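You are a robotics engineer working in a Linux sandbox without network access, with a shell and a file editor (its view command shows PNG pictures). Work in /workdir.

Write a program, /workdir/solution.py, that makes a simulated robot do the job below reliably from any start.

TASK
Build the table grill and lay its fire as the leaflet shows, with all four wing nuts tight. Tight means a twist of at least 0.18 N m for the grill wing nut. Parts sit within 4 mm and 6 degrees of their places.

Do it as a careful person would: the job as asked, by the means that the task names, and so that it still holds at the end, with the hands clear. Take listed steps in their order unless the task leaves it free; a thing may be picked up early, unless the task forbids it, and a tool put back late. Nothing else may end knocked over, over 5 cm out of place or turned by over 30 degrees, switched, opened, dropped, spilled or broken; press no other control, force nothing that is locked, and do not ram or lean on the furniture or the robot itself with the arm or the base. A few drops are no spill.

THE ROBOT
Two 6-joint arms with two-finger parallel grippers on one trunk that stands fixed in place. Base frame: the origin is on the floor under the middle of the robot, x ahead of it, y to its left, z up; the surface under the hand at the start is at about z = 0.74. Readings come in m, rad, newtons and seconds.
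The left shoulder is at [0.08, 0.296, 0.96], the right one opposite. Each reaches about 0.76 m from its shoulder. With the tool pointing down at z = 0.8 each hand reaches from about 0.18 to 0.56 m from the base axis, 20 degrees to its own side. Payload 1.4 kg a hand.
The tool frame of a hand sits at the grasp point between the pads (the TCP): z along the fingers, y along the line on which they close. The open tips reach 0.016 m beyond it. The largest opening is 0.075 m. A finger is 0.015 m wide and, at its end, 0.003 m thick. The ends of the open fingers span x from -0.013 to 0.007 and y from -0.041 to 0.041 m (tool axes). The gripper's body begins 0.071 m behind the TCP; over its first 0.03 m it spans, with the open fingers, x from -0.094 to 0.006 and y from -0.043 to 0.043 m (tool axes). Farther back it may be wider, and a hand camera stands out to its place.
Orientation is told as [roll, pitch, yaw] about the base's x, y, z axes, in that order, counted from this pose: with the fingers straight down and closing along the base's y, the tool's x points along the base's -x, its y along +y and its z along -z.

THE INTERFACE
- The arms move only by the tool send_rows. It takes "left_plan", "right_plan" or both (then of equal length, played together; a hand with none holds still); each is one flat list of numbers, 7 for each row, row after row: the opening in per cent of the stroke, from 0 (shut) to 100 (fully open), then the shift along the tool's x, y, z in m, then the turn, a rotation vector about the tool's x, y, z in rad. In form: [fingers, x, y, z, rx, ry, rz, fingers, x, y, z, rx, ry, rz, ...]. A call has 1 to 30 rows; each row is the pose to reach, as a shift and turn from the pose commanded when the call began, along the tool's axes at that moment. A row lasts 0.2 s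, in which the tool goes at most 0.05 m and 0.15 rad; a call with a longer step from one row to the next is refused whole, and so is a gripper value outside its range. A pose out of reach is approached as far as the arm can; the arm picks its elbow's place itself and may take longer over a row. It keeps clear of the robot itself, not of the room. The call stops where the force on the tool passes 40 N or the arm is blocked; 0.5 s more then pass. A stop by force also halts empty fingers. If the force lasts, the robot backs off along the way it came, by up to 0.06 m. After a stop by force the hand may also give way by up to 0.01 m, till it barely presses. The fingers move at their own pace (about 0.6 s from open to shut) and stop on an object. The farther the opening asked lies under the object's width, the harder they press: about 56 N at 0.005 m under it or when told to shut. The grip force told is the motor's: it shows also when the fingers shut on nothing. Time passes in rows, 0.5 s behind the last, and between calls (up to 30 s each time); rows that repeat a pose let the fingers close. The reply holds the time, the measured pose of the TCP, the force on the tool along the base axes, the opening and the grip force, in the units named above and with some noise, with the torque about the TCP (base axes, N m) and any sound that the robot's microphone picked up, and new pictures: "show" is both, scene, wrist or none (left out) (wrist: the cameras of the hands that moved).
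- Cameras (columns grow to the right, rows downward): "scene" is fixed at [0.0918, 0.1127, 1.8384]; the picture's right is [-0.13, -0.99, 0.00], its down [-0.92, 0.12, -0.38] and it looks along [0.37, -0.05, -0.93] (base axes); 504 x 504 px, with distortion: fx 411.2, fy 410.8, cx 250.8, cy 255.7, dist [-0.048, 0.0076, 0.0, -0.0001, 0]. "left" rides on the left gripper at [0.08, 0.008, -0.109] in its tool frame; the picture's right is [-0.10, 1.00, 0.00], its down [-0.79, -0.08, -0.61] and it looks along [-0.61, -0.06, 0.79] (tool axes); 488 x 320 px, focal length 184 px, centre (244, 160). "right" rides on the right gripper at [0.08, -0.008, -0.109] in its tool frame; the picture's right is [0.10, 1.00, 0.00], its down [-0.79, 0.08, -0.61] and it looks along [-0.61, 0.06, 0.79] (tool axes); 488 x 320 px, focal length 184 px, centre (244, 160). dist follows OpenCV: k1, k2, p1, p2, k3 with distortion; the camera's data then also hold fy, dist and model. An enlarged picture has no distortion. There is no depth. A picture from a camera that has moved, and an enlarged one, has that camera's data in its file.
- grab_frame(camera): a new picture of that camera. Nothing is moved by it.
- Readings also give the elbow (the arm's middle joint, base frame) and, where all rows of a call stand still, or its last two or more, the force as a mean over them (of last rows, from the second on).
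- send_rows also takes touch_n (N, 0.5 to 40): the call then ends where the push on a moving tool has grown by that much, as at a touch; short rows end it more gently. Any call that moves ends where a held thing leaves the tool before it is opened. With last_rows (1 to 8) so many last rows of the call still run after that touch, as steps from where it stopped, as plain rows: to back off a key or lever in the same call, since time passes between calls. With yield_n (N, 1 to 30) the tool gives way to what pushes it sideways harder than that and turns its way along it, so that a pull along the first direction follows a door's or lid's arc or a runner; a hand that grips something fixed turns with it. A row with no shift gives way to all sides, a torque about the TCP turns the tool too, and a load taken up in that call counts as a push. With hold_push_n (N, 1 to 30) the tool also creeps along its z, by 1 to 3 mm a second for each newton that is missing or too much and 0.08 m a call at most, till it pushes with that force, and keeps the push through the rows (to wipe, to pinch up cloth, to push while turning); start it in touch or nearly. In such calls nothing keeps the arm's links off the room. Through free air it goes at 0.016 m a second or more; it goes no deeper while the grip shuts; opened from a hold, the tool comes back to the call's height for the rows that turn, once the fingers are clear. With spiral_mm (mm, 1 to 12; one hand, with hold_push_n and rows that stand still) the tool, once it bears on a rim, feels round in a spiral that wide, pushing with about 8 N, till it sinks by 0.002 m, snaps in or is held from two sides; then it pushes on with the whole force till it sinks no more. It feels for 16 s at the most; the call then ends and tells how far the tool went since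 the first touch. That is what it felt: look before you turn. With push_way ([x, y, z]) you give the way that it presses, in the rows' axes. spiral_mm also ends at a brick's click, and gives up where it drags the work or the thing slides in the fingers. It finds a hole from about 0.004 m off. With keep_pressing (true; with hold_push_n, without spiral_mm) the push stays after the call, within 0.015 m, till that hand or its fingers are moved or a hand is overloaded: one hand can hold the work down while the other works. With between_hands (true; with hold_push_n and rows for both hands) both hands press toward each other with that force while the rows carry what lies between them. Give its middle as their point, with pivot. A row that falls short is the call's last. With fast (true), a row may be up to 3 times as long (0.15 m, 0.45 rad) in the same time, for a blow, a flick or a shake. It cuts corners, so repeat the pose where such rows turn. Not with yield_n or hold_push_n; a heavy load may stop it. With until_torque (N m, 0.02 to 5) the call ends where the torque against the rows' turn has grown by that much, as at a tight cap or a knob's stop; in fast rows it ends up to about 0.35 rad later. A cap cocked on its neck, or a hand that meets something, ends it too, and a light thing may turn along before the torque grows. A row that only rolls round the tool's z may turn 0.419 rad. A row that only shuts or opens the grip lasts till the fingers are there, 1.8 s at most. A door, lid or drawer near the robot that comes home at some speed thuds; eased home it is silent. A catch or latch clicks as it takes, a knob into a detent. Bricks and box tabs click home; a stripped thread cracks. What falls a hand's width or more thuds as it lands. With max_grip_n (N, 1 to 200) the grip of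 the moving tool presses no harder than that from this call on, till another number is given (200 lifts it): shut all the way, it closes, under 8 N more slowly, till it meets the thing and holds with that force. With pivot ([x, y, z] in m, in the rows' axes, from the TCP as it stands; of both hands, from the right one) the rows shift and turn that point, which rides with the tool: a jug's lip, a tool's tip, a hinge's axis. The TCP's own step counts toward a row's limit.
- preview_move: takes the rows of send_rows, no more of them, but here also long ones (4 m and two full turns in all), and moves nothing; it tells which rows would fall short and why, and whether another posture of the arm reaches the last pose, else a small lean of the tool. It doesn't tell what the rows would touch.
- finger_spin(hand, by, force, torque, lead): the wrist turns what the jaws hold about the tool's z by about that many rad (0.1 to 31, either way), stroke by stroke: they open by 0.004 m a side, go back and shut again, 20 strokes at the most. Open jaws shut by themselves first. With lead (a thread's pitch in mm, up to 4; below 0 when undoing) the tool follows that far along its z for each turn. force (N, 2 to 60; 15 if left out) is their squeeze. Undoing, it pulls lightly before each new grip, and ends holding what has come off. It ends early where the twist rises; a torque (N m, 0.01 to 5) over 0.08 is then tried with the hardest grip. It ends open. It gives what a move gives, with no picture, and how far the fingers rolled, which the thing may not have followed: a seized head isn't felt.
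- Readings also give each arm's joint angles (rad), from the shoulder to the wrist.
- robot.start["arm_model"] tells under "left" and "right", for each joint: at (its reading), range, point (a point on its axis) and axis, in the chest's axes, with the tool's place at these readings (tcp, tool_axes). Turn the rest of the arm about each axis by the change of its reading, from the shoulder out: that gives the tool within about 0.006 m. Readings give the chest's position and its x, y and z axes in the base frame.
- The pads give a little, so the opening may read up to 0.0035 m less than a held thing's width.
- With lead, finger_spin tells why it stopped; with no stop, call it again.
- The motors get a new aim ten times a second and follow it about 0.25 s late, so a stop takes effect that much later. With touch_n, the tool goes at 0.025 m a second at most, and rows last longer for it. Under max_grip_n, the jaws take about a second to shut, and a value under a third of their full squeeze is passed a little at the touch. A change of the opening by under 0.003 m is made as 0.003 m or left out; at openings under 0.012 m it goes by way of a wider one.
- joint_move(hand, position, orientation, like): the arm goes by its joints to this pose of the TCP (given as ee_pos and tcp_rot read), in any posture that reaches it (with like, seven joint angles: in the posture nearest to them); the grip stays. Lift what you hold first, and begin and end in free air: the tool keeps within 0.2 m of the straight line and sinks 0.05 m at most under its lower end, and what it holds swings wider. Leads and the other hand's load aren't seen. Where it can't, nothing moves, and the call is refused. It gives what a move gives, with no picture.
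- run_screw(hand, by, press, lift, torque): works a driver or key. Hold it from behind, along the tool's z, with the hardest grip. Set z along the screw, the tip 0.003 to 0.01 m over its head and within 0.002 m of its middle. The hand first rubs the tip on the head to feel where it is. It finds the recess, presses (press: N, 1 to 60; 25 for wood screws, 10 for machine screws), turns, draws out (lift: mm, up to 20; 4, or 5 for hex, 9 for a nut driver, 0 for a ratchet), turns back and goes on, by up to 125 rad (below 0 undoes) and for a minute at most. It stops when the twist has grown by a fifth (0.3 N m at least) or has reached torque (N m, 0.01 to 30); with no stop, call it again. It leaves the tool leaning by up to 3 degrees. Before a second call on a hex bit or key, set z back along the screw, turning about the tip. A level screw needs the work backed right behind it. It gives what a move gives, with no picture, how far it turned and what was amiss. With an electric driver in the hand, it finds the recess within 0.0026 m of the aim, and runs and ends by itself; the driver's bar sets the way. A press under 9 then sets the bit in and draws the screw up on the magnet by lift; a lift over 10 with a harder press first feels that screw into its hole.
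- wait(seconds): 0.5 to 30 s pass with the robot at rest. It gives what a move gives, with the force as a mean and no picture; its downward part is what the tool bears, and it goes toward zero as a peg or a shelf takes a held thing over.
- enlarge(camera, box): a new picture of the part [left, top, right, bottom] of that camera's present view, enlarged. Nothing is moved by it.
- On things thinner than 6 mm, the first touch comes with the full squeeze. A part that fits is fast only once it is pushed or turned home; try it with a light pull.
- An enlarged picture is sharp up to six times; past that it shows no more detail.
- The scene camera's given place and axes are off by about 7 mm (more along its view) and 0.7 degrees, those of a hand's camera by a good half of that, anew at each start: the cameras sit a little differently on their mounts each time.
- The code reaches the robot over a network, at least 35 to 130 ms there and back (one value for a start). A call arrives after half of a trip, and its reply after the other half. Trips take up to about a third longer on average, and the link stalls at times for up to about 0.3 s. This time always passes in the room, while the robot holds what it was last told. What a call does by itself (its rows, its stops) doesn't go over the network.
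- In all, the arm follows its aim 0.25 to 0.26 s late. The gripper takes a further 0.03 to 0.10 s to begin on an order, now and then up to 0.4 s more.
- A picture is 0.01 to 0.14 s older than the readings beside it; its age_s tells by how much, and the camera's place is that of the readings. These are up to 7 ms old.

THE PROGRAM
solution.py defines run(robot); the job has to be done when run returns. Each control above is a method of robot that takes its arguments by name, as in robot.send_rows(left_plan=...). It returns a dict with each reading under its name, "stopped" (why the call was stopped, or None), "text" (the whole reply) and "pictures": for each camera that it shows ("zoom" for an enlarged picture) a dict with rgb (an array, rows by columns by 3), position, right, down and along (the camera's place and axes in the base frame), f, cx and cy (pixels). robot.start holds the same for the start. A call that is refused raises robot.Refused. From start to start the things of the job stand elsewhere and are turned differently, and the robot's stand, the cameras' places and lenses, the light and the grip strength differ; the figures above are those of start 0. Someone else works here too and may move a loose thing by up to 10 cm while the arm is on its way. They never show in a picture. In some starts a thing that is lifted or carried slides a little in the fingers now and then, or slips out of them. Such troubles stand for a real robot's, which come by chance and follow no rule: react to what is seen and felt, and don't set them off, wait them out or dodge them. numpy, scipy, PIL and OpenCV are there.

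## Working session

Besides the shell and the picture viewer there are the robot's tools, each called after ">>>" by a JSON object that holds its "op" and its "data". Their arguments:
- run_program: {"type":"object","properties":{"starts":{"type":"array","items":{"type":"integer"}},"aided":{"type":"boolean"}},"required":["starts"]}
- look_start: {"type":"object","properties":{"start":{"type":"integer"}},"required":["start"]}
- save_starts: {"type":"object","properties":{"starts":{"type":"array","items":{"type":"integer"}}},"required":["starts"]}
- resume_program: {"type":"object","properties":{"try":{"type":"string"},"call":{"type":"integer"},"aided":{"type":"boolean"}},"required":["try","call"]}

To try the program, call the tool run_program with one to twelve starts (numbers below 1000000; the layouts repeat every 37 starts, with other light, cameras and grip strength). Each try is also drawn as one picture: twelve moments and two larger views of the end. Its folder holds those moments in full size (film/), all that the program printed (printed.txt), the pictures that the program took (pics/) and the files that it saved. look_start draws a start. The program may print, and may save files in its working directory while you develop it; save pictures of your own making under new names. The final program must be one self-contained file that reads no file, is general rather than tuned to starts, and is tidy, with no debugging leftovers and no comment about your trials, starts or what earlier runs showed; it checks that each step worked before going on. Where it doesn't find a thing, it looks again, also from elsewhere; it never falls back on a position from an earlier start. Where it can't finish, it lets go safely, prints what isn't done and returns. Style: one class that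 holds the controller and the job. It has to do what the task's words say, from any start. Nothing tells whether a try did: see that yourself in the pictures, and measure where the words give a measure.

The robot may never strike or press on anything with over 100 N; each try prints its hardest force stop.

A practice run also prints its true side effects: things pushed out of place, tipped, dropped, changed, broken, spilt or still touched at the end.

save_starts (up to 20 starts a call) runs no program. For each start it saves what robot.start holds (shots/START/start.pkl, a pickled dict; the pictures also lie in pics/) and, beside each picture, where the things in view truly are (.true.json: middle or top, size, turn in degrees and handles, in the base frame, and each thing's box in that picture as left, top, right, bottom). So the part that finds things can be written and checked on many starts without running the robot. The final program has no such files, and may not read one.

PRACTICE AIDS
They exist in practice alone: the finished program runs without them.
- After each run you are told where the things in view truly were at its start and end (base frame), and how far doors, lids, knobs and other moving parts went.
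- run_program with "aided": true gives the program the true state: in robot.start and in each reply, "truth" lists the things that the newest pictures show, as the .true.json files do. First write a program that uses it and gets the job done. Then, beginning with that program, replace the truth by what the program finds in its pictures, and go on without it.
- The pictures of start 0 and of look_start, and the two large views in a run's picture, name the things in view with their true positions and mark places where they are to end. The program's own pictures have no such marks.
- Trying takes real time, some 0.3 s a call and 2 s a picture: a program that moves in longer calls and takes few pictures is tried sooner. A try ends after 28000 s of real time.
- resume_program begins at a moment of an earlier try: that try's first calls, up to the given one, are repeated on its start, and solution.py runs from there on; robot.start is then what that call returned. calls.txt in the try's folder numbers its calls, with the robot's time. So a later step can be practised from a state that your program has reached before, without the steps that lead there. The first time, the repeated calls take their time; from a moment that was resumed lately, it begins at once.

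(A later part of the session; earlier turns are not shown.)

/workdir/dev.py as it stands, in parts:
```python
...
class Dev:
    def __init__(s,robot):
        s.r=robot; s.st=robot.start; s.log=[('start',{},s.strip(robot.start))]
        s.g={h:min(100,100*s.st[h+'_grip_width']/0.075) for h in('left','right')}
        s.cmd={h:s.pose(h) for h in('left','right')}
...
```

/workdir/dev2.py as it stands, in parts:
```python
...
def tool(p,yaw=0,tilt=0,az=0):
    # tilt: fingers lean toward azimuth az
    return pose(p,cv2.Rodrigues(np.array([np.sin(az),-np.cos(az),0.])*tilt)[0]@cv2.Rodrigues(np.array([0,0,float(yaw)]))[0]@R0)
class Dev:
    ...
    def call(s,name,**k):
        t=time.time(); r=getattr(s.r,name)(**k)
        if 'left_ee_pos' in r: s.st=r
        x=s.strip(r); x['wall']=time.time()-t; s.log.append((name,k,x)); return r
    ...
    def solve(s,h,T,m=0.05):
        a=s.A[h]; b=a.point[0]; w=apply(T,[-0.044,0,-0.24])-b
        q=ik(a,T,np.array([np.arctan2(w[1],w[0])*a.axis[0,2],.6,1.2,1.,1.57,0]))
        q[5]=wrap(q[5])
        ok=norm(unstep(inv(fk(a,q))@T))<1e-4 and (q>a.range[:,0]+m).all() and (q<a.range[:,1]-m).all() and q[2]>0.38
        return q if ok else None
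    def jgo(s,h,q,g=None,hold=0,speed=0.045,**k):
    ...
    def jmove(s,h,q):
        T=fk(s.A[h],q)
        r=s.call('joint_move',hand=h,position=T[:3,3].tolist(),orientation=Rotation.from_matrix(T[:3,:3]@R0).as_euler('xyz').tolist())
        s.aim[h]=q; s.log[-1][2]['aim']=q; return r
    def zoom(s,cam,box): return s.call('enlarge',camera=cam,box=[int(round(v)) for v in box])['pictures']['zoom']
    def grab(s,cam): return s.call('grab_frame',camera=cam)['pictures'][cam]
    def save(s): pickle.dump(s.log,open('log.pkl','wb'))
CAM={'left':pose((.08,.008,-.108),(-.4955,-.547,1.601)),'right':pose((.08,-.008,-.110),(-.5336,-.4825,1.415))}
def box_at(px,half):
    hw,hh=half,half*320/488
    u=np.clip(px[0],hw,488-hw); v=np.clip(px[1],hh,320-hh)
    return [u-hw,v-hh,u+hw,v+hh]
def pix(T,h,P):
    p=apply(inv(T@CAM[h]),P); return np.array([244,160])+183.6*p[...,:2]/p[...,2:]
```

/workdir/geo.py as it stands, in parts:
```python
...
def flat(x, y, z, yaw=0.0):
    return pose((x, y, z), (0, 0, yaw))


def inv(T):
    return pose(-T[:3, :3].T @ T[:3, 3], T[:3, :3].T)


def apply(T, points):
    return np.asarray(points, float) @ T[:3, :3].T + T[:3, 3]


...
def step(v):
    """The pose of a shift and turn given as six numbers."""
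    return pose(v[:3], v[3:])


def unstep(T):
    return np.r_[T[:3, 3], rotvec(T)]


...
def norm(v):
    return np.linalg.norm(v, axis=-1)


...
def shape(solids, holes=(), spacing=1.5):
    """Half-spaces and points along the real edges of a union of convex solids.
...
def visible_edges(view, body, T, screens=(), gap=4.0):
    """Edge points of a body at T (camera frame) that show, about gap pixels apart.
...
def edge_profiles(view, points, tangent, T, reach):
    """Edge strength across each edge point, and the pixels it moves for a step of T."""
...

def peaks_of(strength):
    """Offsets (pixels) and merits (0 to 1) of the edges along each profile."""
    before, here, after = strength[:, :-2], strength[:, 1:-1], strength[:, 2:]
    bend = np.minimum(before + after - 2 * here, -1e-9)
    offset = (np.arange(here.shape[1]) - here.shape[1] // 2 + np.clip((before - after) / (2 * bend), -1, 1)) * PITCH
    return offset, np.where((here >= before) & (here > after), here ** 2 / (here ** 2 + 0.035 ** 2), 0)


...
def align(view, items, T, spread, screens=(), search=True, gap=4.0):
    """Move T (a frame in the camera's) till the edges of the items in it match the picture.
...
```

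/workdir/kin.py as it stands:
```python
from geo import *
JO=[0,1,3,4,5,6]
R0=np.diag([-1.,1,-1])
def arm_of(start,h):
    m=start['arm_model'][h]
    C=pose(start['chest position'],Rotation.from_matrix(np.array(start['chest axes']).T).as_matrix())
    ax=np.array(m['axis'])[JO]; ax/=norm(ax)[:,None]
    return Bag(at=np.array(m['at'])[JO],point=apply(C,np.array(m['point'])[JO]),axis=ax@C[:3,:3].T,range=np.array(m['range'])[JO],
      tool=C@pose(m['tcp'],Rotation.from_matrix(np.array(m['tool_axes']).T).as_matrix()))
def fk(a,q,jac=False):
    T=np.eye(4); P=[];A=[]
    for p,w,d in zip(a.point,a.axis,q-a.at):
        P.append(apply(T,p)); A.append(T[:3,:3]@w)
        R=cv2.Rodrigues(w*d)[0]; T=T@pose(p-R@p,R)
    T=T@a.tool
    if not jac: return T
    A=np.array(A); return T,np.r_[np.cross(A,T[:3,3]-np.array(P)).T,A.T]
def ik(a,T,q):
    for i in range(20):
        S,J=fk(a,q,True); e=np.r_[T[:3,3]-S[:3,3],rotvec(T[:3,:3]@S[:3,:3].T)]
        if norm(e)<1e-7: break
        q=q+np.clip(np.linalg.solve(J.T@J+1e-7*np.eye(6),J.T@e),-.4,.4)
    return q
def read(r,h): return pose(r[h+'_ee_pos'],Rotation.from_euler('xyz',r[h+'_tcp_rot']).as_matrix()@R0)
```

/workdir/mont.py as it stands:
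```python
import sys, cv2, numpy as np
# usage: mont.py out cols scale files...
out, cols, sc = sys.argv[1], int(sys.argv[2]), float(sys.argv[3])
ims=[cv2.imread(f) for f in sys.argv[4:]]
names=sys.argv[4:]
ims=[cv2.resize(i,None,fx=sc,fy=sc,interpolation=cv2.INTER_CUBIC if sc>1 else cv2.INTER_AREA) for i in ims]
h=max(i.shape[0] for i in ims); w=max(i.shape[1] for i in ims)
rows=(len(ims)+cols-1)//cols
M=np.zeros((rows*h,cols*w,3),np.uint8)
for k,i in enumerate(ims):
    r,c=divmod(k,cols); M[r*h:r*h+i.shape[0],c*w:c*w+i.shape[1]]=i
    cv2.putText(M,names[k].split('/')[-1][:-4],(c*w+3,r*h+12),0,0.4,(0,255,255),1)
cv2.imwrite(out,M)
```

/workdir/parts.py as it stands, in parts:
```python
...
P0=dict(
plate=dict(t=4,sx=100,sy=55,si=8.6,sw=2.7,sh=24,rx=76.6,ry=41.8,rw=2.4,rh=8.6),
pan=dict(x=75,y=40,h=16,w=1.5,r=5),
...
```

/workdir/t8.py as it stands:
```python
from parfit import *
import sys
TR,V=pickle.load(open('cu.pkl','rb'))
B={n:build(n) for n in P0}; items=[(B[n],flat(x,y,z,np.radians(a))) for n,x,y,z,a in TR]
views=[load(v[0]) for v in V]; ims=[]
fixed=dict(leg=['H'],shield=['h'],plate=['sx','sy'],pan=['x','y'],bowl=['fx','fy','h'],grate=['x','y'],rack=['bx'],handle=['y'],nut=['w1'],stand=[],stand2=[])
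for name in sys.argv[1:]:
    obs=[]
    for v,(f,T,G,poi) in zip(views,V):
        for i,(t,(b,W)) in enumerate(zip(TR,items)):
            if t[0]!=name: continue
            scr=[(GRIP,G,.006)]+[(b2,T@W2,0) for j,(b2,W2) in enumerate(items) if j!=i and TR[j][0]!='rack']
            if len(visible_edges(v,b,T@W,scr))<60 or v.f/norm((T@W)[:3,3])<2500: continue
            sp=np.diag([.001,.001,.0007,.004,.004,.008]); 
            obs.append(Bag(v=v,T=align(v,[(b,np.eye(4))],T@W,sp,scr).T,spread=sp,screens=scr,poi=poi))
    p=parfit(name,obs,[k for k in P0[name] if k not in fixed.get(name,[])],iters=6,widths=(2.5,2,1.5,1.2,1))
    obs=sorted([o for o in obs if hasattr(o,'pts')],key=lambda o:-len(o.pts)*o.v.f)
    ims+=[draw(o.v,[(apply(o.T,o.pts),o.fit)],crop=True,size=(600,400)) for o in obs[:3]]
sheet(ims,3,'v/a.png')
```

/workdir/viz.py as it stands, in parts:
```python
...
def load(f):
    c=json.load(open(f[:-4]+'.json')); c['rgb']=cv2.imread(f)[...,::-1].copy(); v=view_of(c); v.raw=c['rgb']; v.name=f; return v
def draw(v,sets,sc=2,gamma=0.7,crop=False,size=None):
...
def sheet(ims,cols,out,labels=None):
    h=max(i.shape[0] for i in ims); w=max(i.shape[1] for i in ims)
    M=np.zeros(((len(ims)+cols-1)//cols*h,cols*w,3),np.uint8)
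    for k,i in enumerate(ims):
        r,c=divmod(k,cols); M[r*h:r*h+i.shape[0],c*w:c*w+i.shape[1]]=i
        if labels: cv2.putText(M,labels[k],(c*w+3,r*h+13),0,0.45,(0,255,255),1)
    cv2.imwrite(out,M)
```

View /workdir/v/a.png

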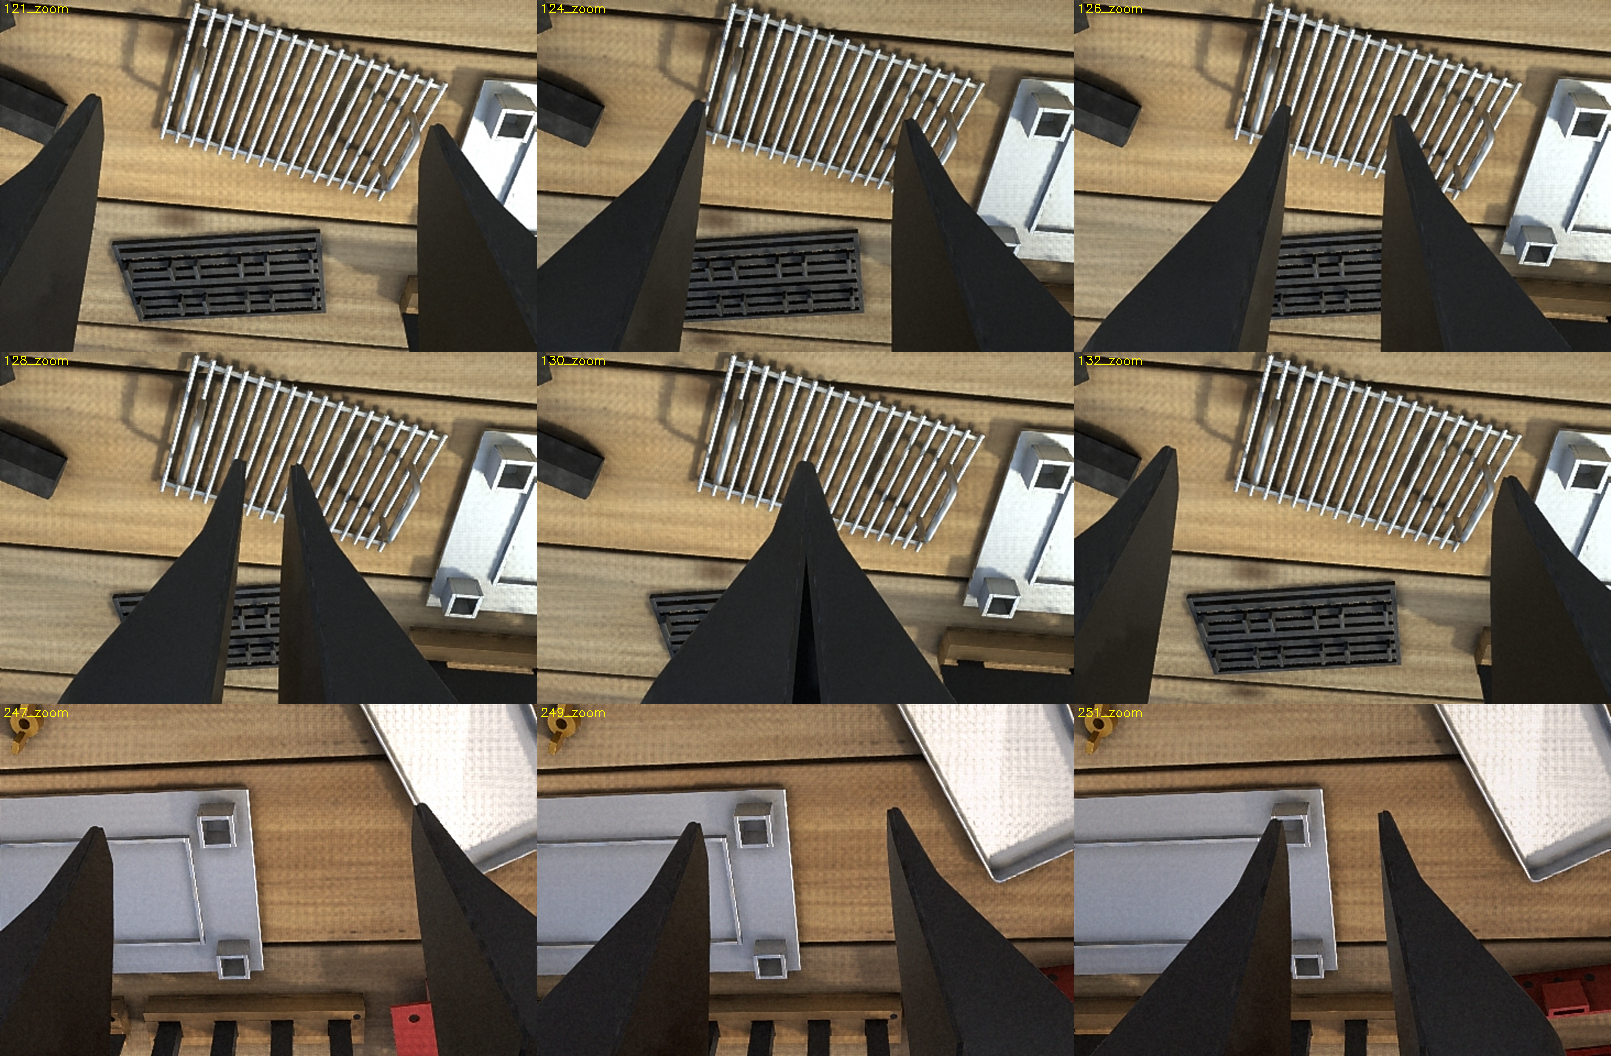

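```bash
cd /workdir; cat > solution.py <<'E'
import sys; sys.path.insert(0,'/workdir')
from dev2 import *
def plan(d):
    rng=np.random.default_rng(0); out=[]
    for yaw in (0.3,1.1,1.87,2.4,-0.5,-1.27):
        R=tool((0.33,-0.08,0.93),yaw); qr=d.solve('right',R)
        if qr is None: print('no',yaw); continue
        P=apply(R,[-.01,0,-.025]); C=[]
        for i in range(1500):
            T=tool((0,0,0),rng.uniform(-2.6,2.6),rng.uniform(0.3,1.5),rng.uniform(-3.14,3.14))
            ray=(T@CAM['left'])[:3,:3]@np.array([0,-.45,1]); ray/=norm(ray)
            if ray[1]>-.75 or ray[2]<-.4 or ray[2]>-.05: continue
            T[:3,3]=P-ray*0.30-(T@CAM['left'])[:3,3]
            if T[2,3]<.86: continue
            q=d.solve('left',T)
            if q is not None: C.append((ray,T,q))
            if len(C)>6: break
        if not out: ray,T,q=min(C,key=lambda c:c[0][1]); keep=(T,q)
        out.append((qr,keep[1],box_at(pix(keep[0],'left',P),75),box_at(pix(keep[0],'left',apply(R,[0,0,0])),42)))
    return out
def run(robot):
    d=Dev(robot,400)
    try:
        for k,(qr,ql,b1,b2) in enumerate(plan(d)):
            d.jgo('left',ql); d.jgo('right',qr,g=30,hold=3); d.zoom('left',b1); d.zoom('left',b2)
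            if k==0: d.grab('left')
        for h in('left','right'):
            d.jmove(h,d.solve(h,tool((0.3,0.3*(1 if h=='left' else -1),0.95))))
            for g in(100,30,0):
                d.jgo(h,d.aim[h],g=g,hold=4); d.grab(h); d.zoom(h,[164,105,324,210])
    finally: d.save()
if __name__=='__main__':
    class R: start=pickle.load(open('shots/0/start.pkl','rb'))
    print(plan(Dev(R)))
E
timeout 100 python3 solution.py; python3 mont.py v/b.png 3 1.0 runs/001_start0/pics/00[1-6]_zoom.png
```

```text
[(array([0.642 , 0.4651, 1.4484, 1.228 , 1.5707, 0.3415]), array([ 0.295 , -0.3568,  2.332 ,  0.2846,  0.5389, -0.8317]), [np.float64(169.00000000000009), np.float64(28.19967213114751), np.float64(319.0000000000001), np.float64(126.56032786885243)], [np.float64(190.7616273323539), np.float64(34.405899145166885), np.float64(274.7616273323539), np.float64(89.48786635828164)]), (array([ 0.7299,  0.4631,  1.4514,  1.227 ,  1.5707, -0.3705]), array([ 0.295 , -0.3568,  2.332 ,  0.2846,  0.5389, -0.8317]), [np.float64(165.83758419869773), np.float64(28.731413186442396), np.float64(315.83758419869775), np.float64(127.09206892414731)], [np.float64(190.7616273323539), np.float64(34.405899145166885), np.float64(274.7616273323539), np.float64(89.48786635828164)]), (array([ 0.7954,  0.3772,  1.5743,  1.19  ,  1.5707, -1.075 ]), array([ 0.295 , -0.3568,  2.332 ,  0.2846,  0.5389, -0.8317]), [np.float64(160.94699989332466), np.float64(30.279750383658467), np.float64(310.9469998933247), np.float64(128.64040612136338)], [np.float64(190.7616273323539), np.float64(34.405899145166885), np.float64(274.7616273323539), np.float64(89.48786635828164)]), (array([ 0.8107,  0.2921,  1.689 ,  1.1604,  1.5707, -1.5897]), array([ 0.295 , -0.3568,  2.332 ,  0.2846,  0.5389, -0.8317]), [np.float64(158.1096897951863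), np.float64(31.450995803485952), np.float64(308.10968979518634), np.float64(129.81165154119088)], [np.float64(190.7616273323539), np.float64(34.405899145166885), np.float64(274.7616273323539), np.float64(89.48786635828164)]), (array([0.5732, 0.3776, 1.5738, 1.1902, 1.5707, 1.0727]), array([ 0.295 , -0.3568,  2.332 ,  0.2846,  0.5389, -0.8317]), [np.float64(168.362996002066), np.float64(29.03543742070478), np.float64(318.362996002066), np.float64(127.3960931584097)], [np.float64(190.7616273323539), np.float64(34.405899145166885), np.float64(274.7616273323539), np.float64(89.48786635828164)]), (array([0.562 , 0.2535, 1.7387, 1.1494, 1.5707, 1.8316]), array([ 0.295 , -0.3568,  2.332 ,  0.2846,  0.5389, -0.8317]), [np.float64(164.7133649859955), np.float64(30.59942272180328), np.float64(314.7133649859955), np.float64(128.9600784595082)], [np.float64(190.7616273323539), np.float64(34.405899145166885), np.float64(274.7616273323539), np.float64(89.48786635828164)])]
```

View /workdir/v/b.png

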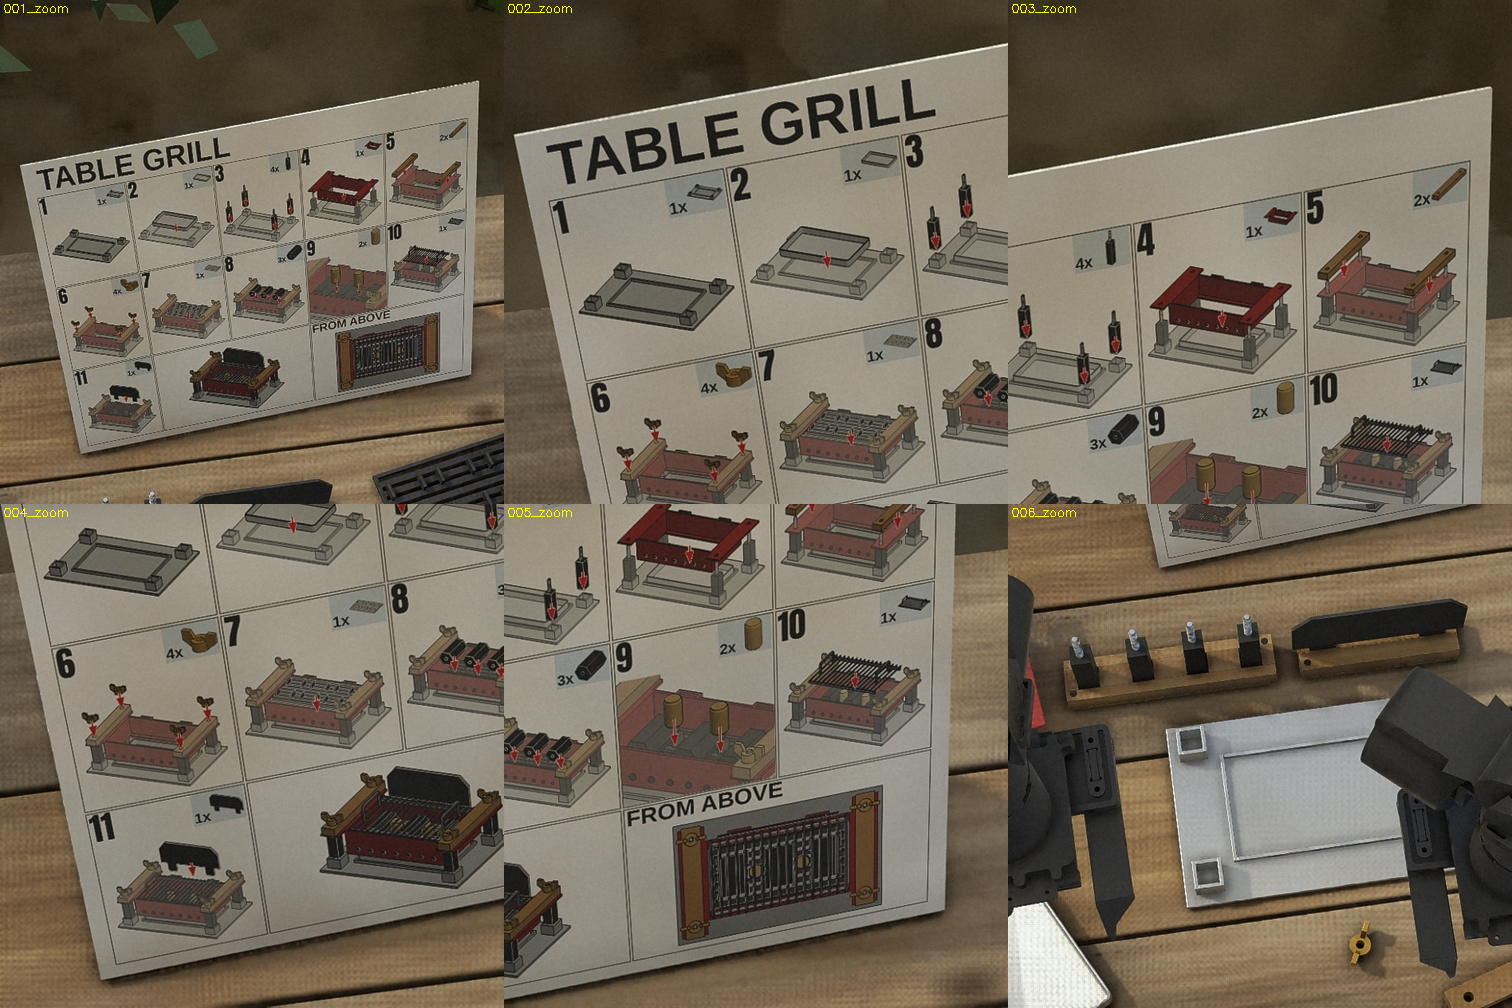

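>>> {"op": "run_program", "data": {"starts": [0]}}

```text
start 0: the program ran to its end; ended at 41 s after 46 calls; force stops 0; side effects: none; picture: runs/008_start0/film.png
truly, at the start (base frame, m): grill foot plate middle [0.464, 0.054, 0.752], turned 90.0 degrees; ash pan middle [0.373, 0.306, 0.748], turned -151.0 degrees; grill leg middle [0.585, 0.231, 0.789], turned -90.0 degrees; grill leg middle [0.585, 0.187, 0.789], turned -90.0 degrees; grill leg middle [0.585, 0.143, 0.789], turned -90.0 degrees; grill leg middle [0.585, 0.099, 0.789], turned -90.0 degrees; fire bowl middle [0.59, 0.388, 0.762], turned 98.0 degrees; grill handle middle [0.304, -0.079, 0.747], turned 16.0 degrees; grill handle middle [0.262, 0.161, 0.747], turned 0.0 degrees; charcoal grate middle [0.587, -0.216, 0.747], turned -79.0 degrees; charcoal log middle [0.278, -0.306, 0.754], turned -96.0 degrees; charcoal log middle [0.357, -0.362, 0.754], turned 96.0 degrees; charcoal log middle [0.436, -0.35, 0.754], turned 157.0 degrees; wood-wool firelighter middle [0.292, -0.183, 0.755], turned 140.0 degrees; wood-wool firelighter middle [0.3, -0.243, 0.755], turned -170.0 degrees; cooking rack middle [0.423, -0.176, 0.759], turned -103.0 degrees
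truly, at the end (base frame, m): grill foot plate middle [0.464, 0.054, 0.752], turned 90.0 degrees; ash pan middle [0.373, 0.306, 0.748], turned -151.0 degrees; grill leg middle [0.585, 0.231, 0.789], turned -90.0 degrees; grill leg middle [0.585, 0.187, 0.789], turned -90.0 degrees; grill leg middle [0.585, 0.143, 0.789], turned -90.0 degrees; grill leg middle [0.585, 0.099, 0.789], turned -90.0 degrees; fire bowl middle [0.59, 0.388, 0.762], turned 98.0 degrees; grill handle middle [0.304, -0.079, 0.747], turned 16.0 degrees; grill handle middle [0.262, 0.161, 0.747], turned 0.0 degrees; charcoal grate middle [0.587, -0.216, 0.747], turned -79.0 degrees; charcoal log middle [0.278, -0.306, 0.754], turned -96.0 degrees; charcoal log middle [0.357, -0.362, 0.754], turned 96.0 degrees; charcoal log middle [0.436, -0.35, 0.754], turned 157.0 degrees; wood-wool firelighter middle [0.292, -0.183, 0.755], turned 140.0 degrees; wood-wool firelighter middle [0.3, -0.243, 0.755], turned -170.0 degrees; cooking rack middle [0.423, -0.176, 0.759], turned -103.0 degrees
```

```bash
cd /workdir; python3 mont.py v/a.png 4 0.85 $(ls runs/008_start0/pics/*zoom.png | head -12) $(ls runs/008_start0/pics/*left.png | sed -n 2,3p) $(ls runs/008_start0/pics/*right.png | sed -n 2,4p); cat runs/008_start0/printed.txt
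```

```text
(no output)
```

View /workdir/v/a.png

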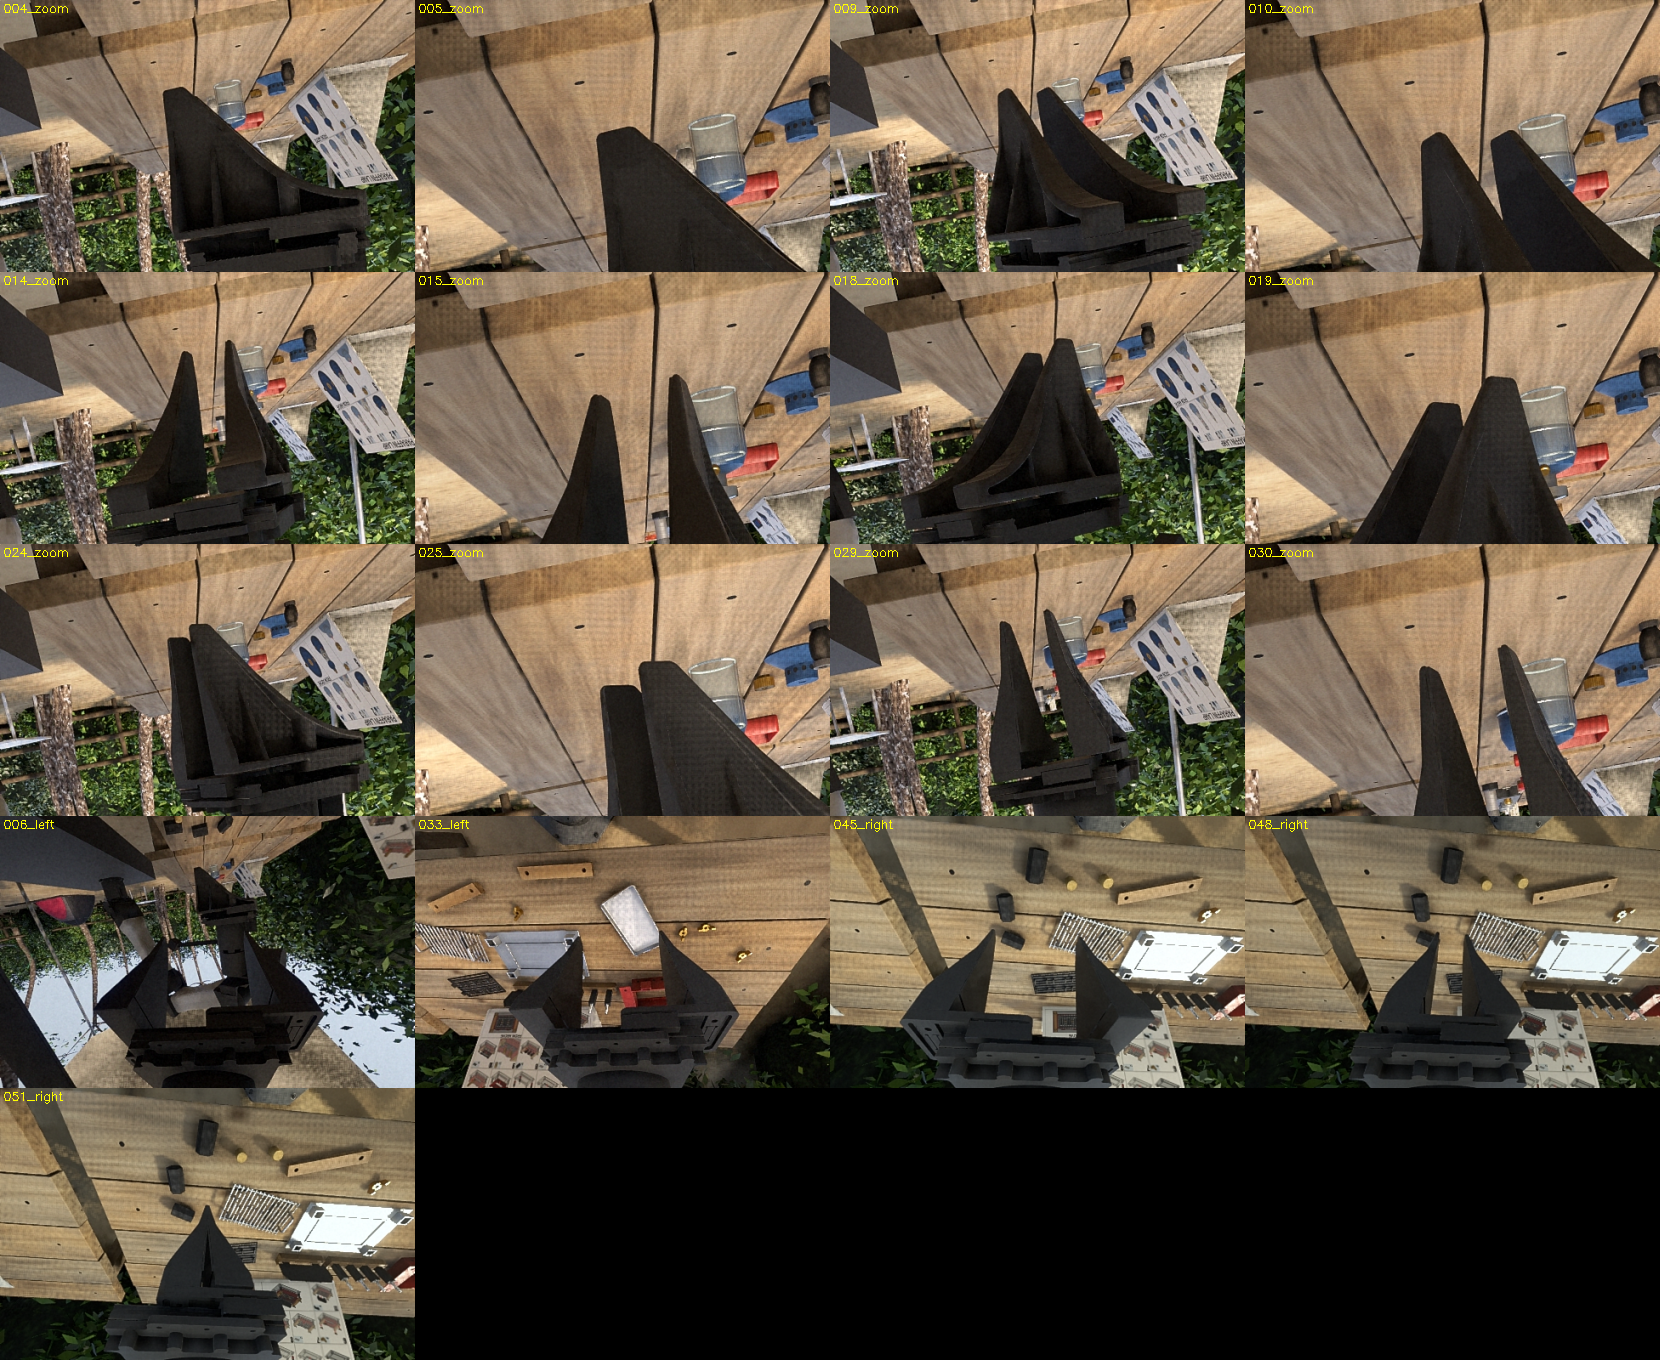

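```bash
cd /workdir; cat > t9.py <<'E'
from viz import *; from kin import *
from scipy.spatial import cKDTree
F0=dict(f0=4,b0=-5,u0=1.8,z1=-6,f1=6,b1=-20,u1=5.5,f2=6,b2=-48,u2=19,i2=1.5,ub1=5,ub2=14,c=1.0)
def finger(p,s,spacing=1.0):
    p=Bag(**p)
    def sec(z,f,b,i,u,ub): return [(f,i,z),(f,u,z),(b,i,z),(b,ub,z)]
    A=sec(16,p.f0-p.c,p.b0+p.c,0,p.u0-.3,p.u0-.3)+sec(14.5,p.f0,p.b0-.6,0,p.u0,p.u0); B=sec(p.z1,p.f1,p.b1,0,p.u1,p.ub1); C=sec(-45,p.f2,p.b2,p.i2,p.u2,p.ub2)
    b=shape([np.array(A+B)*(1,s,1),np.array(B+C)*(1,s,1)],spacing=spacing)
    k=(b.points[:,2]>-0.036)&((abs(b.tangent[:,2])>.3)|(b.points[:,2]>.0155))
    for n in 'points tangent first second soft span'.split(): setattr(b,n,getattr(b,n)[k])
    b.soft[:]=True
    return b
groups={}
for D in ['runs/006_start%d/'%s for s in(0,2,4,5)]+['runs/008_start0/']:
    L=pickle.load(open(D+'log.pkl','rb')); fs=sorted(glob.glob(D+'pics/*zoom.png')); k=0; st=L[0][2]
    for n,a,r in L:
        if 'left_ee_pos' in r: st=r
        if n!='enlarge': continue
        v=load(fs[k]); h=a['camera']; side='008' in D and k<12; hh='right' if side else h
        key=(D,k//2) if side else (D,h); k+=1
        g=groups.setdefault(key,Bag(T=inv(v.told)@read(st,hh),views=[],side=side)); g.T0=g.T.copy()
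        g.views.append((v,st[hh+'_grip_width']))
p=dict(F0); free=list(F0)
def items(B,w): return [(B[0],flat(0,w/2,0)),(B[1],flat(0,-w/2,0))]
B=[finger(p,1),finger(p,-1)]
for g in groups.values():
    g.sp=np.diag([.008]*3+[.04]*3) if g.side else np.diag([.0025]*3+[.005]*3)
    v,w=g.views[0]; f=align(v,items(B,w),g.T,g.sp,gap=3); g.T=f.T; g.tot=f.moved
for it,wd in enumerate([4,4,3,3,2.5,2,1.5,1.5,1.2,1.2,1,1]):
    B=[finger(p,1),finger(p,-1)]; Dd=[]
    for b,s in zip(B,(1,-1)):
        D=[]
        for k in free:
            c=finger({**p,k:p[k]+.01},s); j=cKDTree(np.c_[c.points,abs(c.tangent)*.001]).query(np.c_[b.points,abs(b.tangent)*.001])[1]
            d=(c.points[j]-b.points)/.01; d[norm(d)>.02]=0; D.append(d)
        Dd.append(np.array(D))
    n=len(free); H=np.eye(n)/1.5**2; gr=np.zeros(n); sc=[]
    for g in groups.values():
        A=np.eye(6); Bm=np.zeros((6,n)); a=-np.linalg.solve(g.sp,unstep(inv(g.T0)@g.T)); g.draw=[]
        for v,w in g.views:
            I=items(B,w); dr=[]
            for m,((b,P),D) in enumerate(zip(I,Dd)):
                i=visible_edges(v,b,g.T@P,[(I[1-m][0],g.T@I[1-m][1],.0003)],3)
                if len(i)<4: continue
                pts=apply(P,b.points[i]); s,J=edge_profiles(v,pts,b.tangent[i],g.T,10)
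                off,mer=peaks_of(s); fit=mer*np.exp(-.5*(off/wd)**2); k=fit.argmax(1); r=np.arange(len(i)); W=fit[r,k]*.15; e=off[r,k]; sc.append(fit[r,k].mean())
                Jp=(D[:,i]*J[None,:,:3]).sum(2).T; Jx=J@g.sp
                A+=Jx.T@(Jx*W[:,None]); Bm+=Jx.T@(Jp*W[:,None]); a+=Jx.T@(W*e); H+=Jp.T@(Jp*W[:,None]); gr+=Jp.T@(W*e); dr.append((apply(g.T,pts),fit[r,k]))
            g.draw.append((v,dr))
        H-=Bm.T@np.linalg.solve(A,Bm); gr-=Bm.T@np.linalg.solve(A,a); g.k=(A,Bm,a)
    x=np.linalg.solve(H,gr)
    for k,d in zip(free,x): p[k]=round(float(p[k]+d),3)
    for g in groups.values(): g.T=g.T@step(g.sp@np.linalg.solve(g.k[0],g.k[2]-g.k[1]@x))
    print(np.mean(sc).round(3),end=' ')
print(p)
for k,g in groups.items(): print(k,(unstep(inv(g.T0)@g.T)*1000).round(1))
G=list(groups.values())
sheet([draw(*d,sc=1.1) for d in [G[0].draw[0],G[1].draw[2],G[3].draw[4],G[8].draw[0],G[8].draw[1],G[9].draw[1],G[10].draw[1],G[11].draw[1],G[13].draw[1]]],3,'v/a.png')
E
timeout 500 python3 t9.py; cp v/a.png v/b.png; sed -i 's/sh=24,rx/sh=22,rx/; s/rh=8.6/rh=7.5/' parts.py; timeout 300 python3 t8.py plate
```

```text
0.74 0.755 0.732 0.748 0.731 0.703 0.656 0.662 0.619 0.624 0.59 0.592 {'f0': 6.671, 'b0': -2.772, 'u0': 2.115, 'z1': -10.544, 'f1': 5.798, 'b1': -23.345, 'u1': 7.179, 'f2': 7.226, 'b2': -50.732, 'u2': 18.885, 'i2': 2.593, 'ub1': 6.577, 'ub2': 15.426, 'c': 1.807}
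('runs/006_start0/', 'right') [ 2.1 -1.2 -1.9  2.1  5.3  1.4]
('runs/006_start0/', 'left') [-5.  -2.3  3.9 -0.  -2.2  9.2]
('runs/006_start2/', 'right') [ 1.  -2.5  0.6  3.2  5.4  3.1]
('runs/006_start2/', 'left') [ 4.3  3.5 -6.3  2.7  3.  -0.3]
('runs/006_start4/', 'right') [ 1.8 -3.9 -4.7  4.8  0.9  4.4]
('runs/006_start4/', 'left') [-6.7  0.2  5.8  0.6 -2.3 -8.7]
('runs/006_start5/', 'right') [ 1.  -0.6 -4.2 -1.4 -1.1 -0.8]
('runs/006_start5/', 'left') [ 2.   3.9 -2.6 -0.2  0.1 -1.8]
('runs/008_start0/', 0) [-10.6  -1.   -9.6  42.9 -34.7  13.3]
('runs/008_start0/', 1) [  5.9 -12.2  -4.7  95.8  -7.4  26.8]
('runs/008_start0/', 2) [ 21.7   0.4 -16.3  73.8 -38.9 -18.8]
('runs/008_start0/', 3) [  7.5  -0.2 -10.   59.9  -8.2   4.2]
('runs/008_start0/', 4) [ -8.4   1.4  -4.9 -51.3 -84.7  -2.1]
('runs/008_start0/', 5) [  -9.2    6.8   -5.8 -106.7  -33.2    4.1]
('runs/008_start0/', 'left') [-4.1 -2.9  5.2 -8.3 -0.5  1.3]
('runs/008_start0/', 'right') [ 1.9 -1.  -1.3  2.7  1.  -0.1]
plate 0.807 t=3.66 si=8.60 sw=2.63 sh=21.70 rx=76.95 ry=41.77 rw=2.29 rh=8.07 
```

View /workdir/v/b.png

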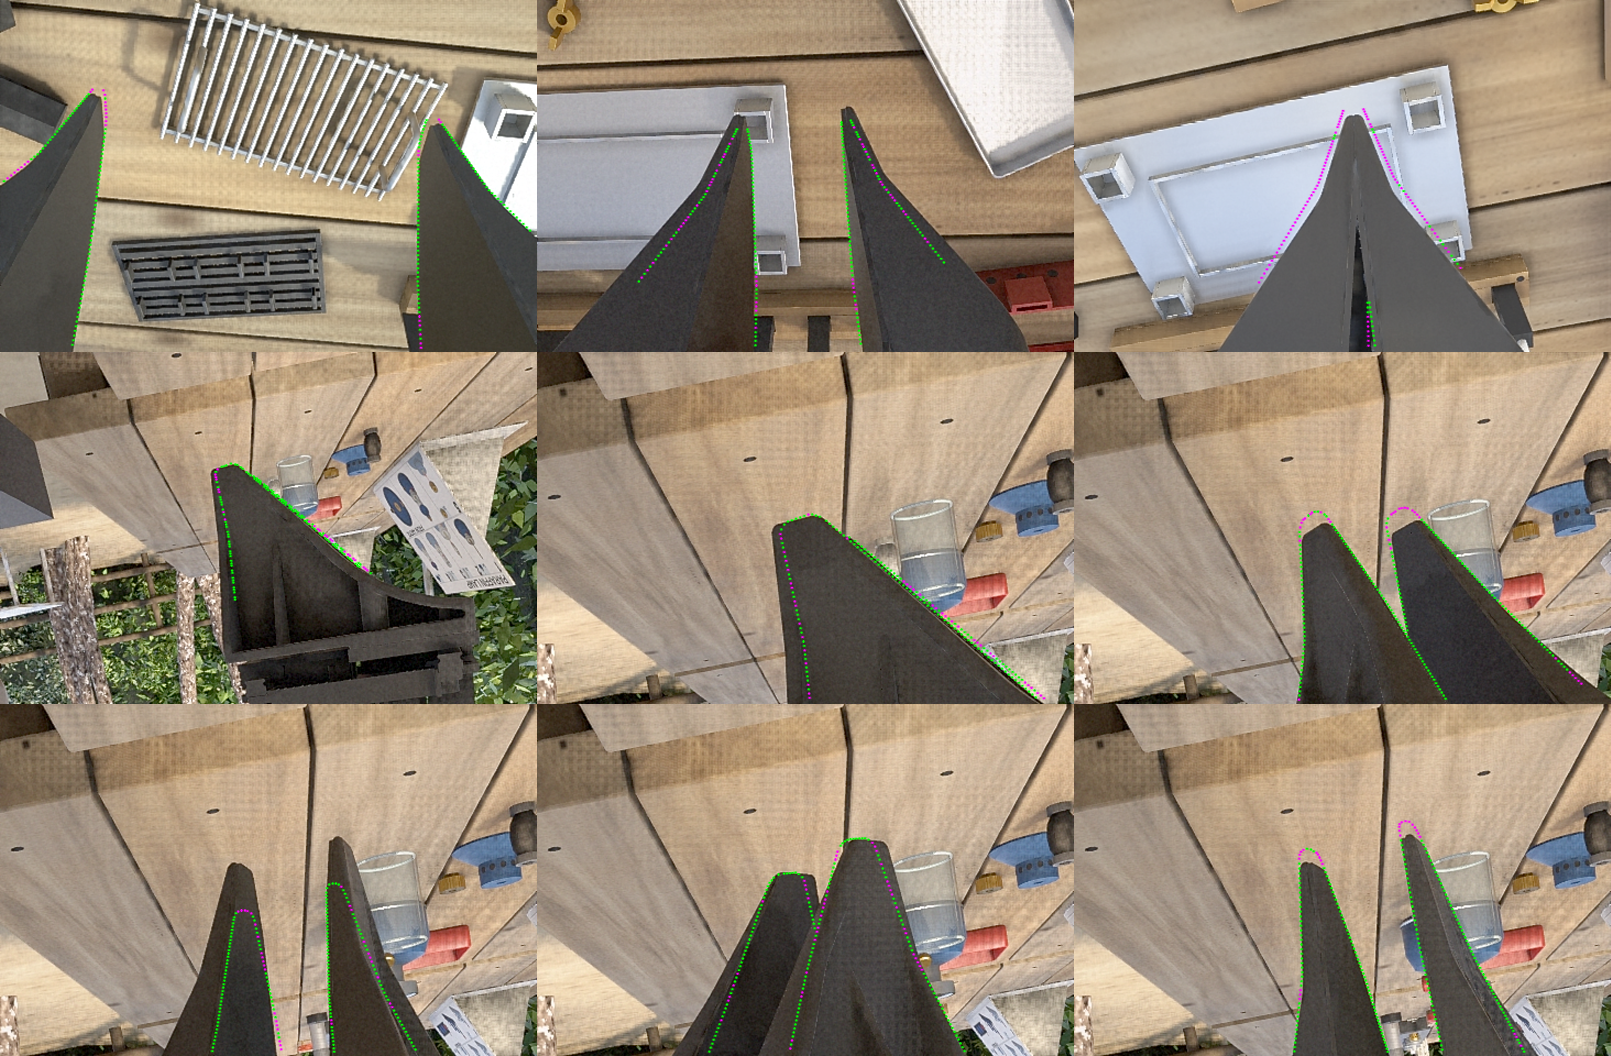

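View /workdir/v/a.png

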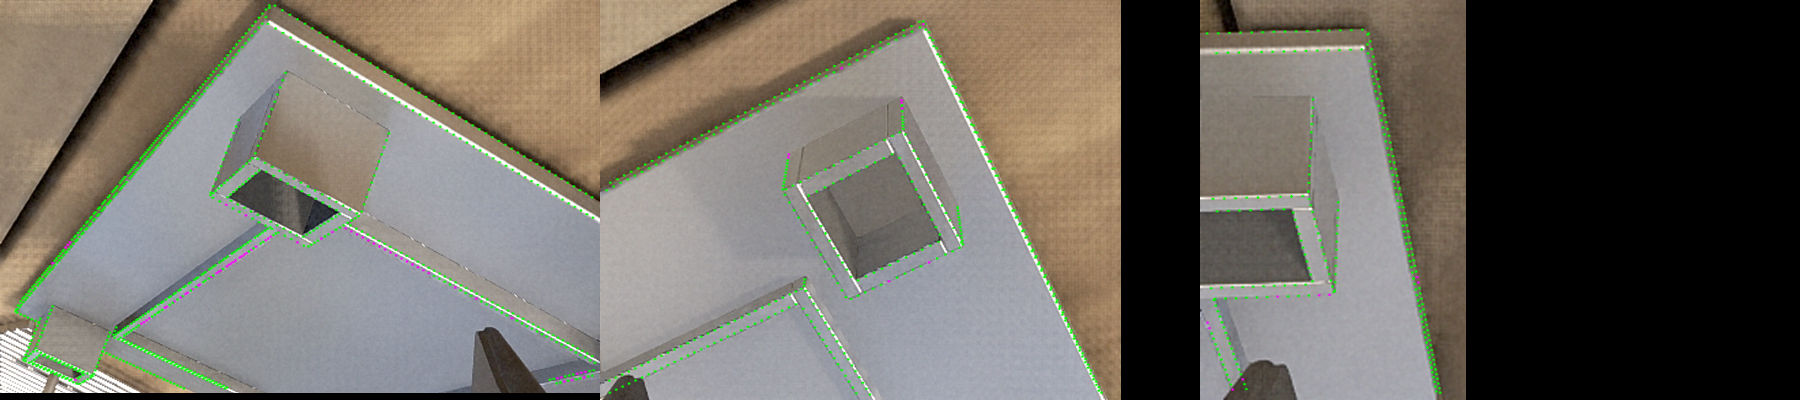

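```bash
cd /workdir; sed -i 's/sh=22,rx=76.6/sh=21.9,rx=76.8/; s/rh=7.5/rh=8.1/; s/t=4,sx/t=3.9,sx/' parts.py
sed -i 's/^def peaks_of(strength):/FAINT=[0.035]\ndef peaks_of(strength):/; s/here \*\* 2 + 0.035 \*\* 2/here ** 2 + FAINT[0] ** 2/' geo.py
sed -i 's/^groups={}/groups={}; FAINT[0]=.14/; s/^F0=.*/F0=dict(f0=6.5,b0=-3.5,u0=1.8,z1=-8,f1=7,b1=-21,u1=5.5,f2=7,b2=-50,u2=19,i2=2,ub1=5,ub2=14,c=1.0)/; s/if g.side else np.diag(\[.0025\]/if g.side else np.diag([.003]/' t9.py
sed -i 's/    v,w=g.views\[0\]; f=align(v,items(B,w),g.T,g.sp,gap=3); g.T=f.T; g.tot=f.moved/    for v,w in (g.views[:2] if g.side else g.views[:1]*2): g.T=align(v,items(B,w),g.T,g.sp*(1,1,1,.3,.3,.3),gap=3).T\n    print(np.round([w for v,w in g.views],4))/' t9.py;  timeout 500 python3 t9.py
```

```text
[0.0751 0.045  0.023  0.0101 0.     0.0745]
[0.0751 0.045  0.023  0.0101 0.     0.0745]
[0.0751 0.0451 0.0229 0.01   0.     0.0747]
[0.0751 0.0451 0.0229 0.01   0.     0.0747]
[0.075  0.0451 0.023  0.0101 0.     0.075 ]
[0.075  0.0451 0.023  0.0101 0.     0.075 ]
[0.0751 0.0451 0.023  0.01   0.     0.0748]
[0.0751 0.0451 0.023  0.01   0.     0.0748]
[0.0225 0.0225]
[0.0225 0.0225]
[0.0225 0.0225]
[0.0225 0.0225]
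[0.0225 0.0225]
[0.0225 0.0225]
[0.0751 0.0229 0.    ]
[0.0751 0.0229 0.    ]
0.586 0.642 0.636 0.654 0.643 0.618 0.58 0.582 0.562 0.562 0.537 0.537 {'f0': 7.079, 'b0': -4.138, 'u0': 3.047, 'z1': -10.993, 'f1': 7.403, 'b1': -24.984, 'u1': 7.636, 'f2': 8.36, 'b2': -51.044, 'u2': 21.054, 'i2': 1.585, 'ub1': 7.803, 'ub2': 22.593, 'c': -0.328}
('runs/006_start0/', 'right') [ 1.1 -1.2 -5.7  1.9  3.5  1.8]
('runs/006_start0/', 'left') [-3.1 -2.4  3.7 -4.4 -0.1 10.1]
('runs/006_start2/', 'right') [ 0.  -2.5 -3.1  4.7  2.9  5.1]
('runs/006_start2/', 'left') [  3.2   3.5 -10.    2.7   0.2   0.1]
('runs/006_start4/', 'right') [ 0.7 -3.9 -8.6  3.  -1.4  3.3]
('runs/006_start4/', 'left') [-4.3  0.2  6.2  5.  -5.8 -7.6]
('runs/006_start5/', 'right') [ 3.5 -0.4 -4.   5.4  2.8  2.5]
('runs/006_start5/', 'left') [ 0.9  3.9 -6.6 -1.6  0.3 -2.7]
('runs/008_start0/', 0) [ -9.   -3.3  -9.3 143.6 -22.6 -59.2]
('runs/008_start0/', 1) [  4.2 -11.4  -8.7 120.5  13.3  24.3]
('runs/008_start0/', 2) [ 9.1 -3.2 -9.9 60.  17.2 21.8]
('runs/008_start0/', 3) [ 10.8   0.3 -10.2  49.5 -27.9   0.7]
('runs/008_start0/', 4) [-10.3  -0.6  -8.6 -46.3 -58.8   8.1]
('runs/008_start0/', 5) [-13.5   5.6  -8.1 -92.9 -75.3  19.1]
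('runs/008_start0/', 'left') [-3.4 -2.7  4.1 -4.5  0.4  7.6]
('runs/008_start0/', 'right') [ 0.8 -1.  -5.5  1.2  2.9  3.2]
```

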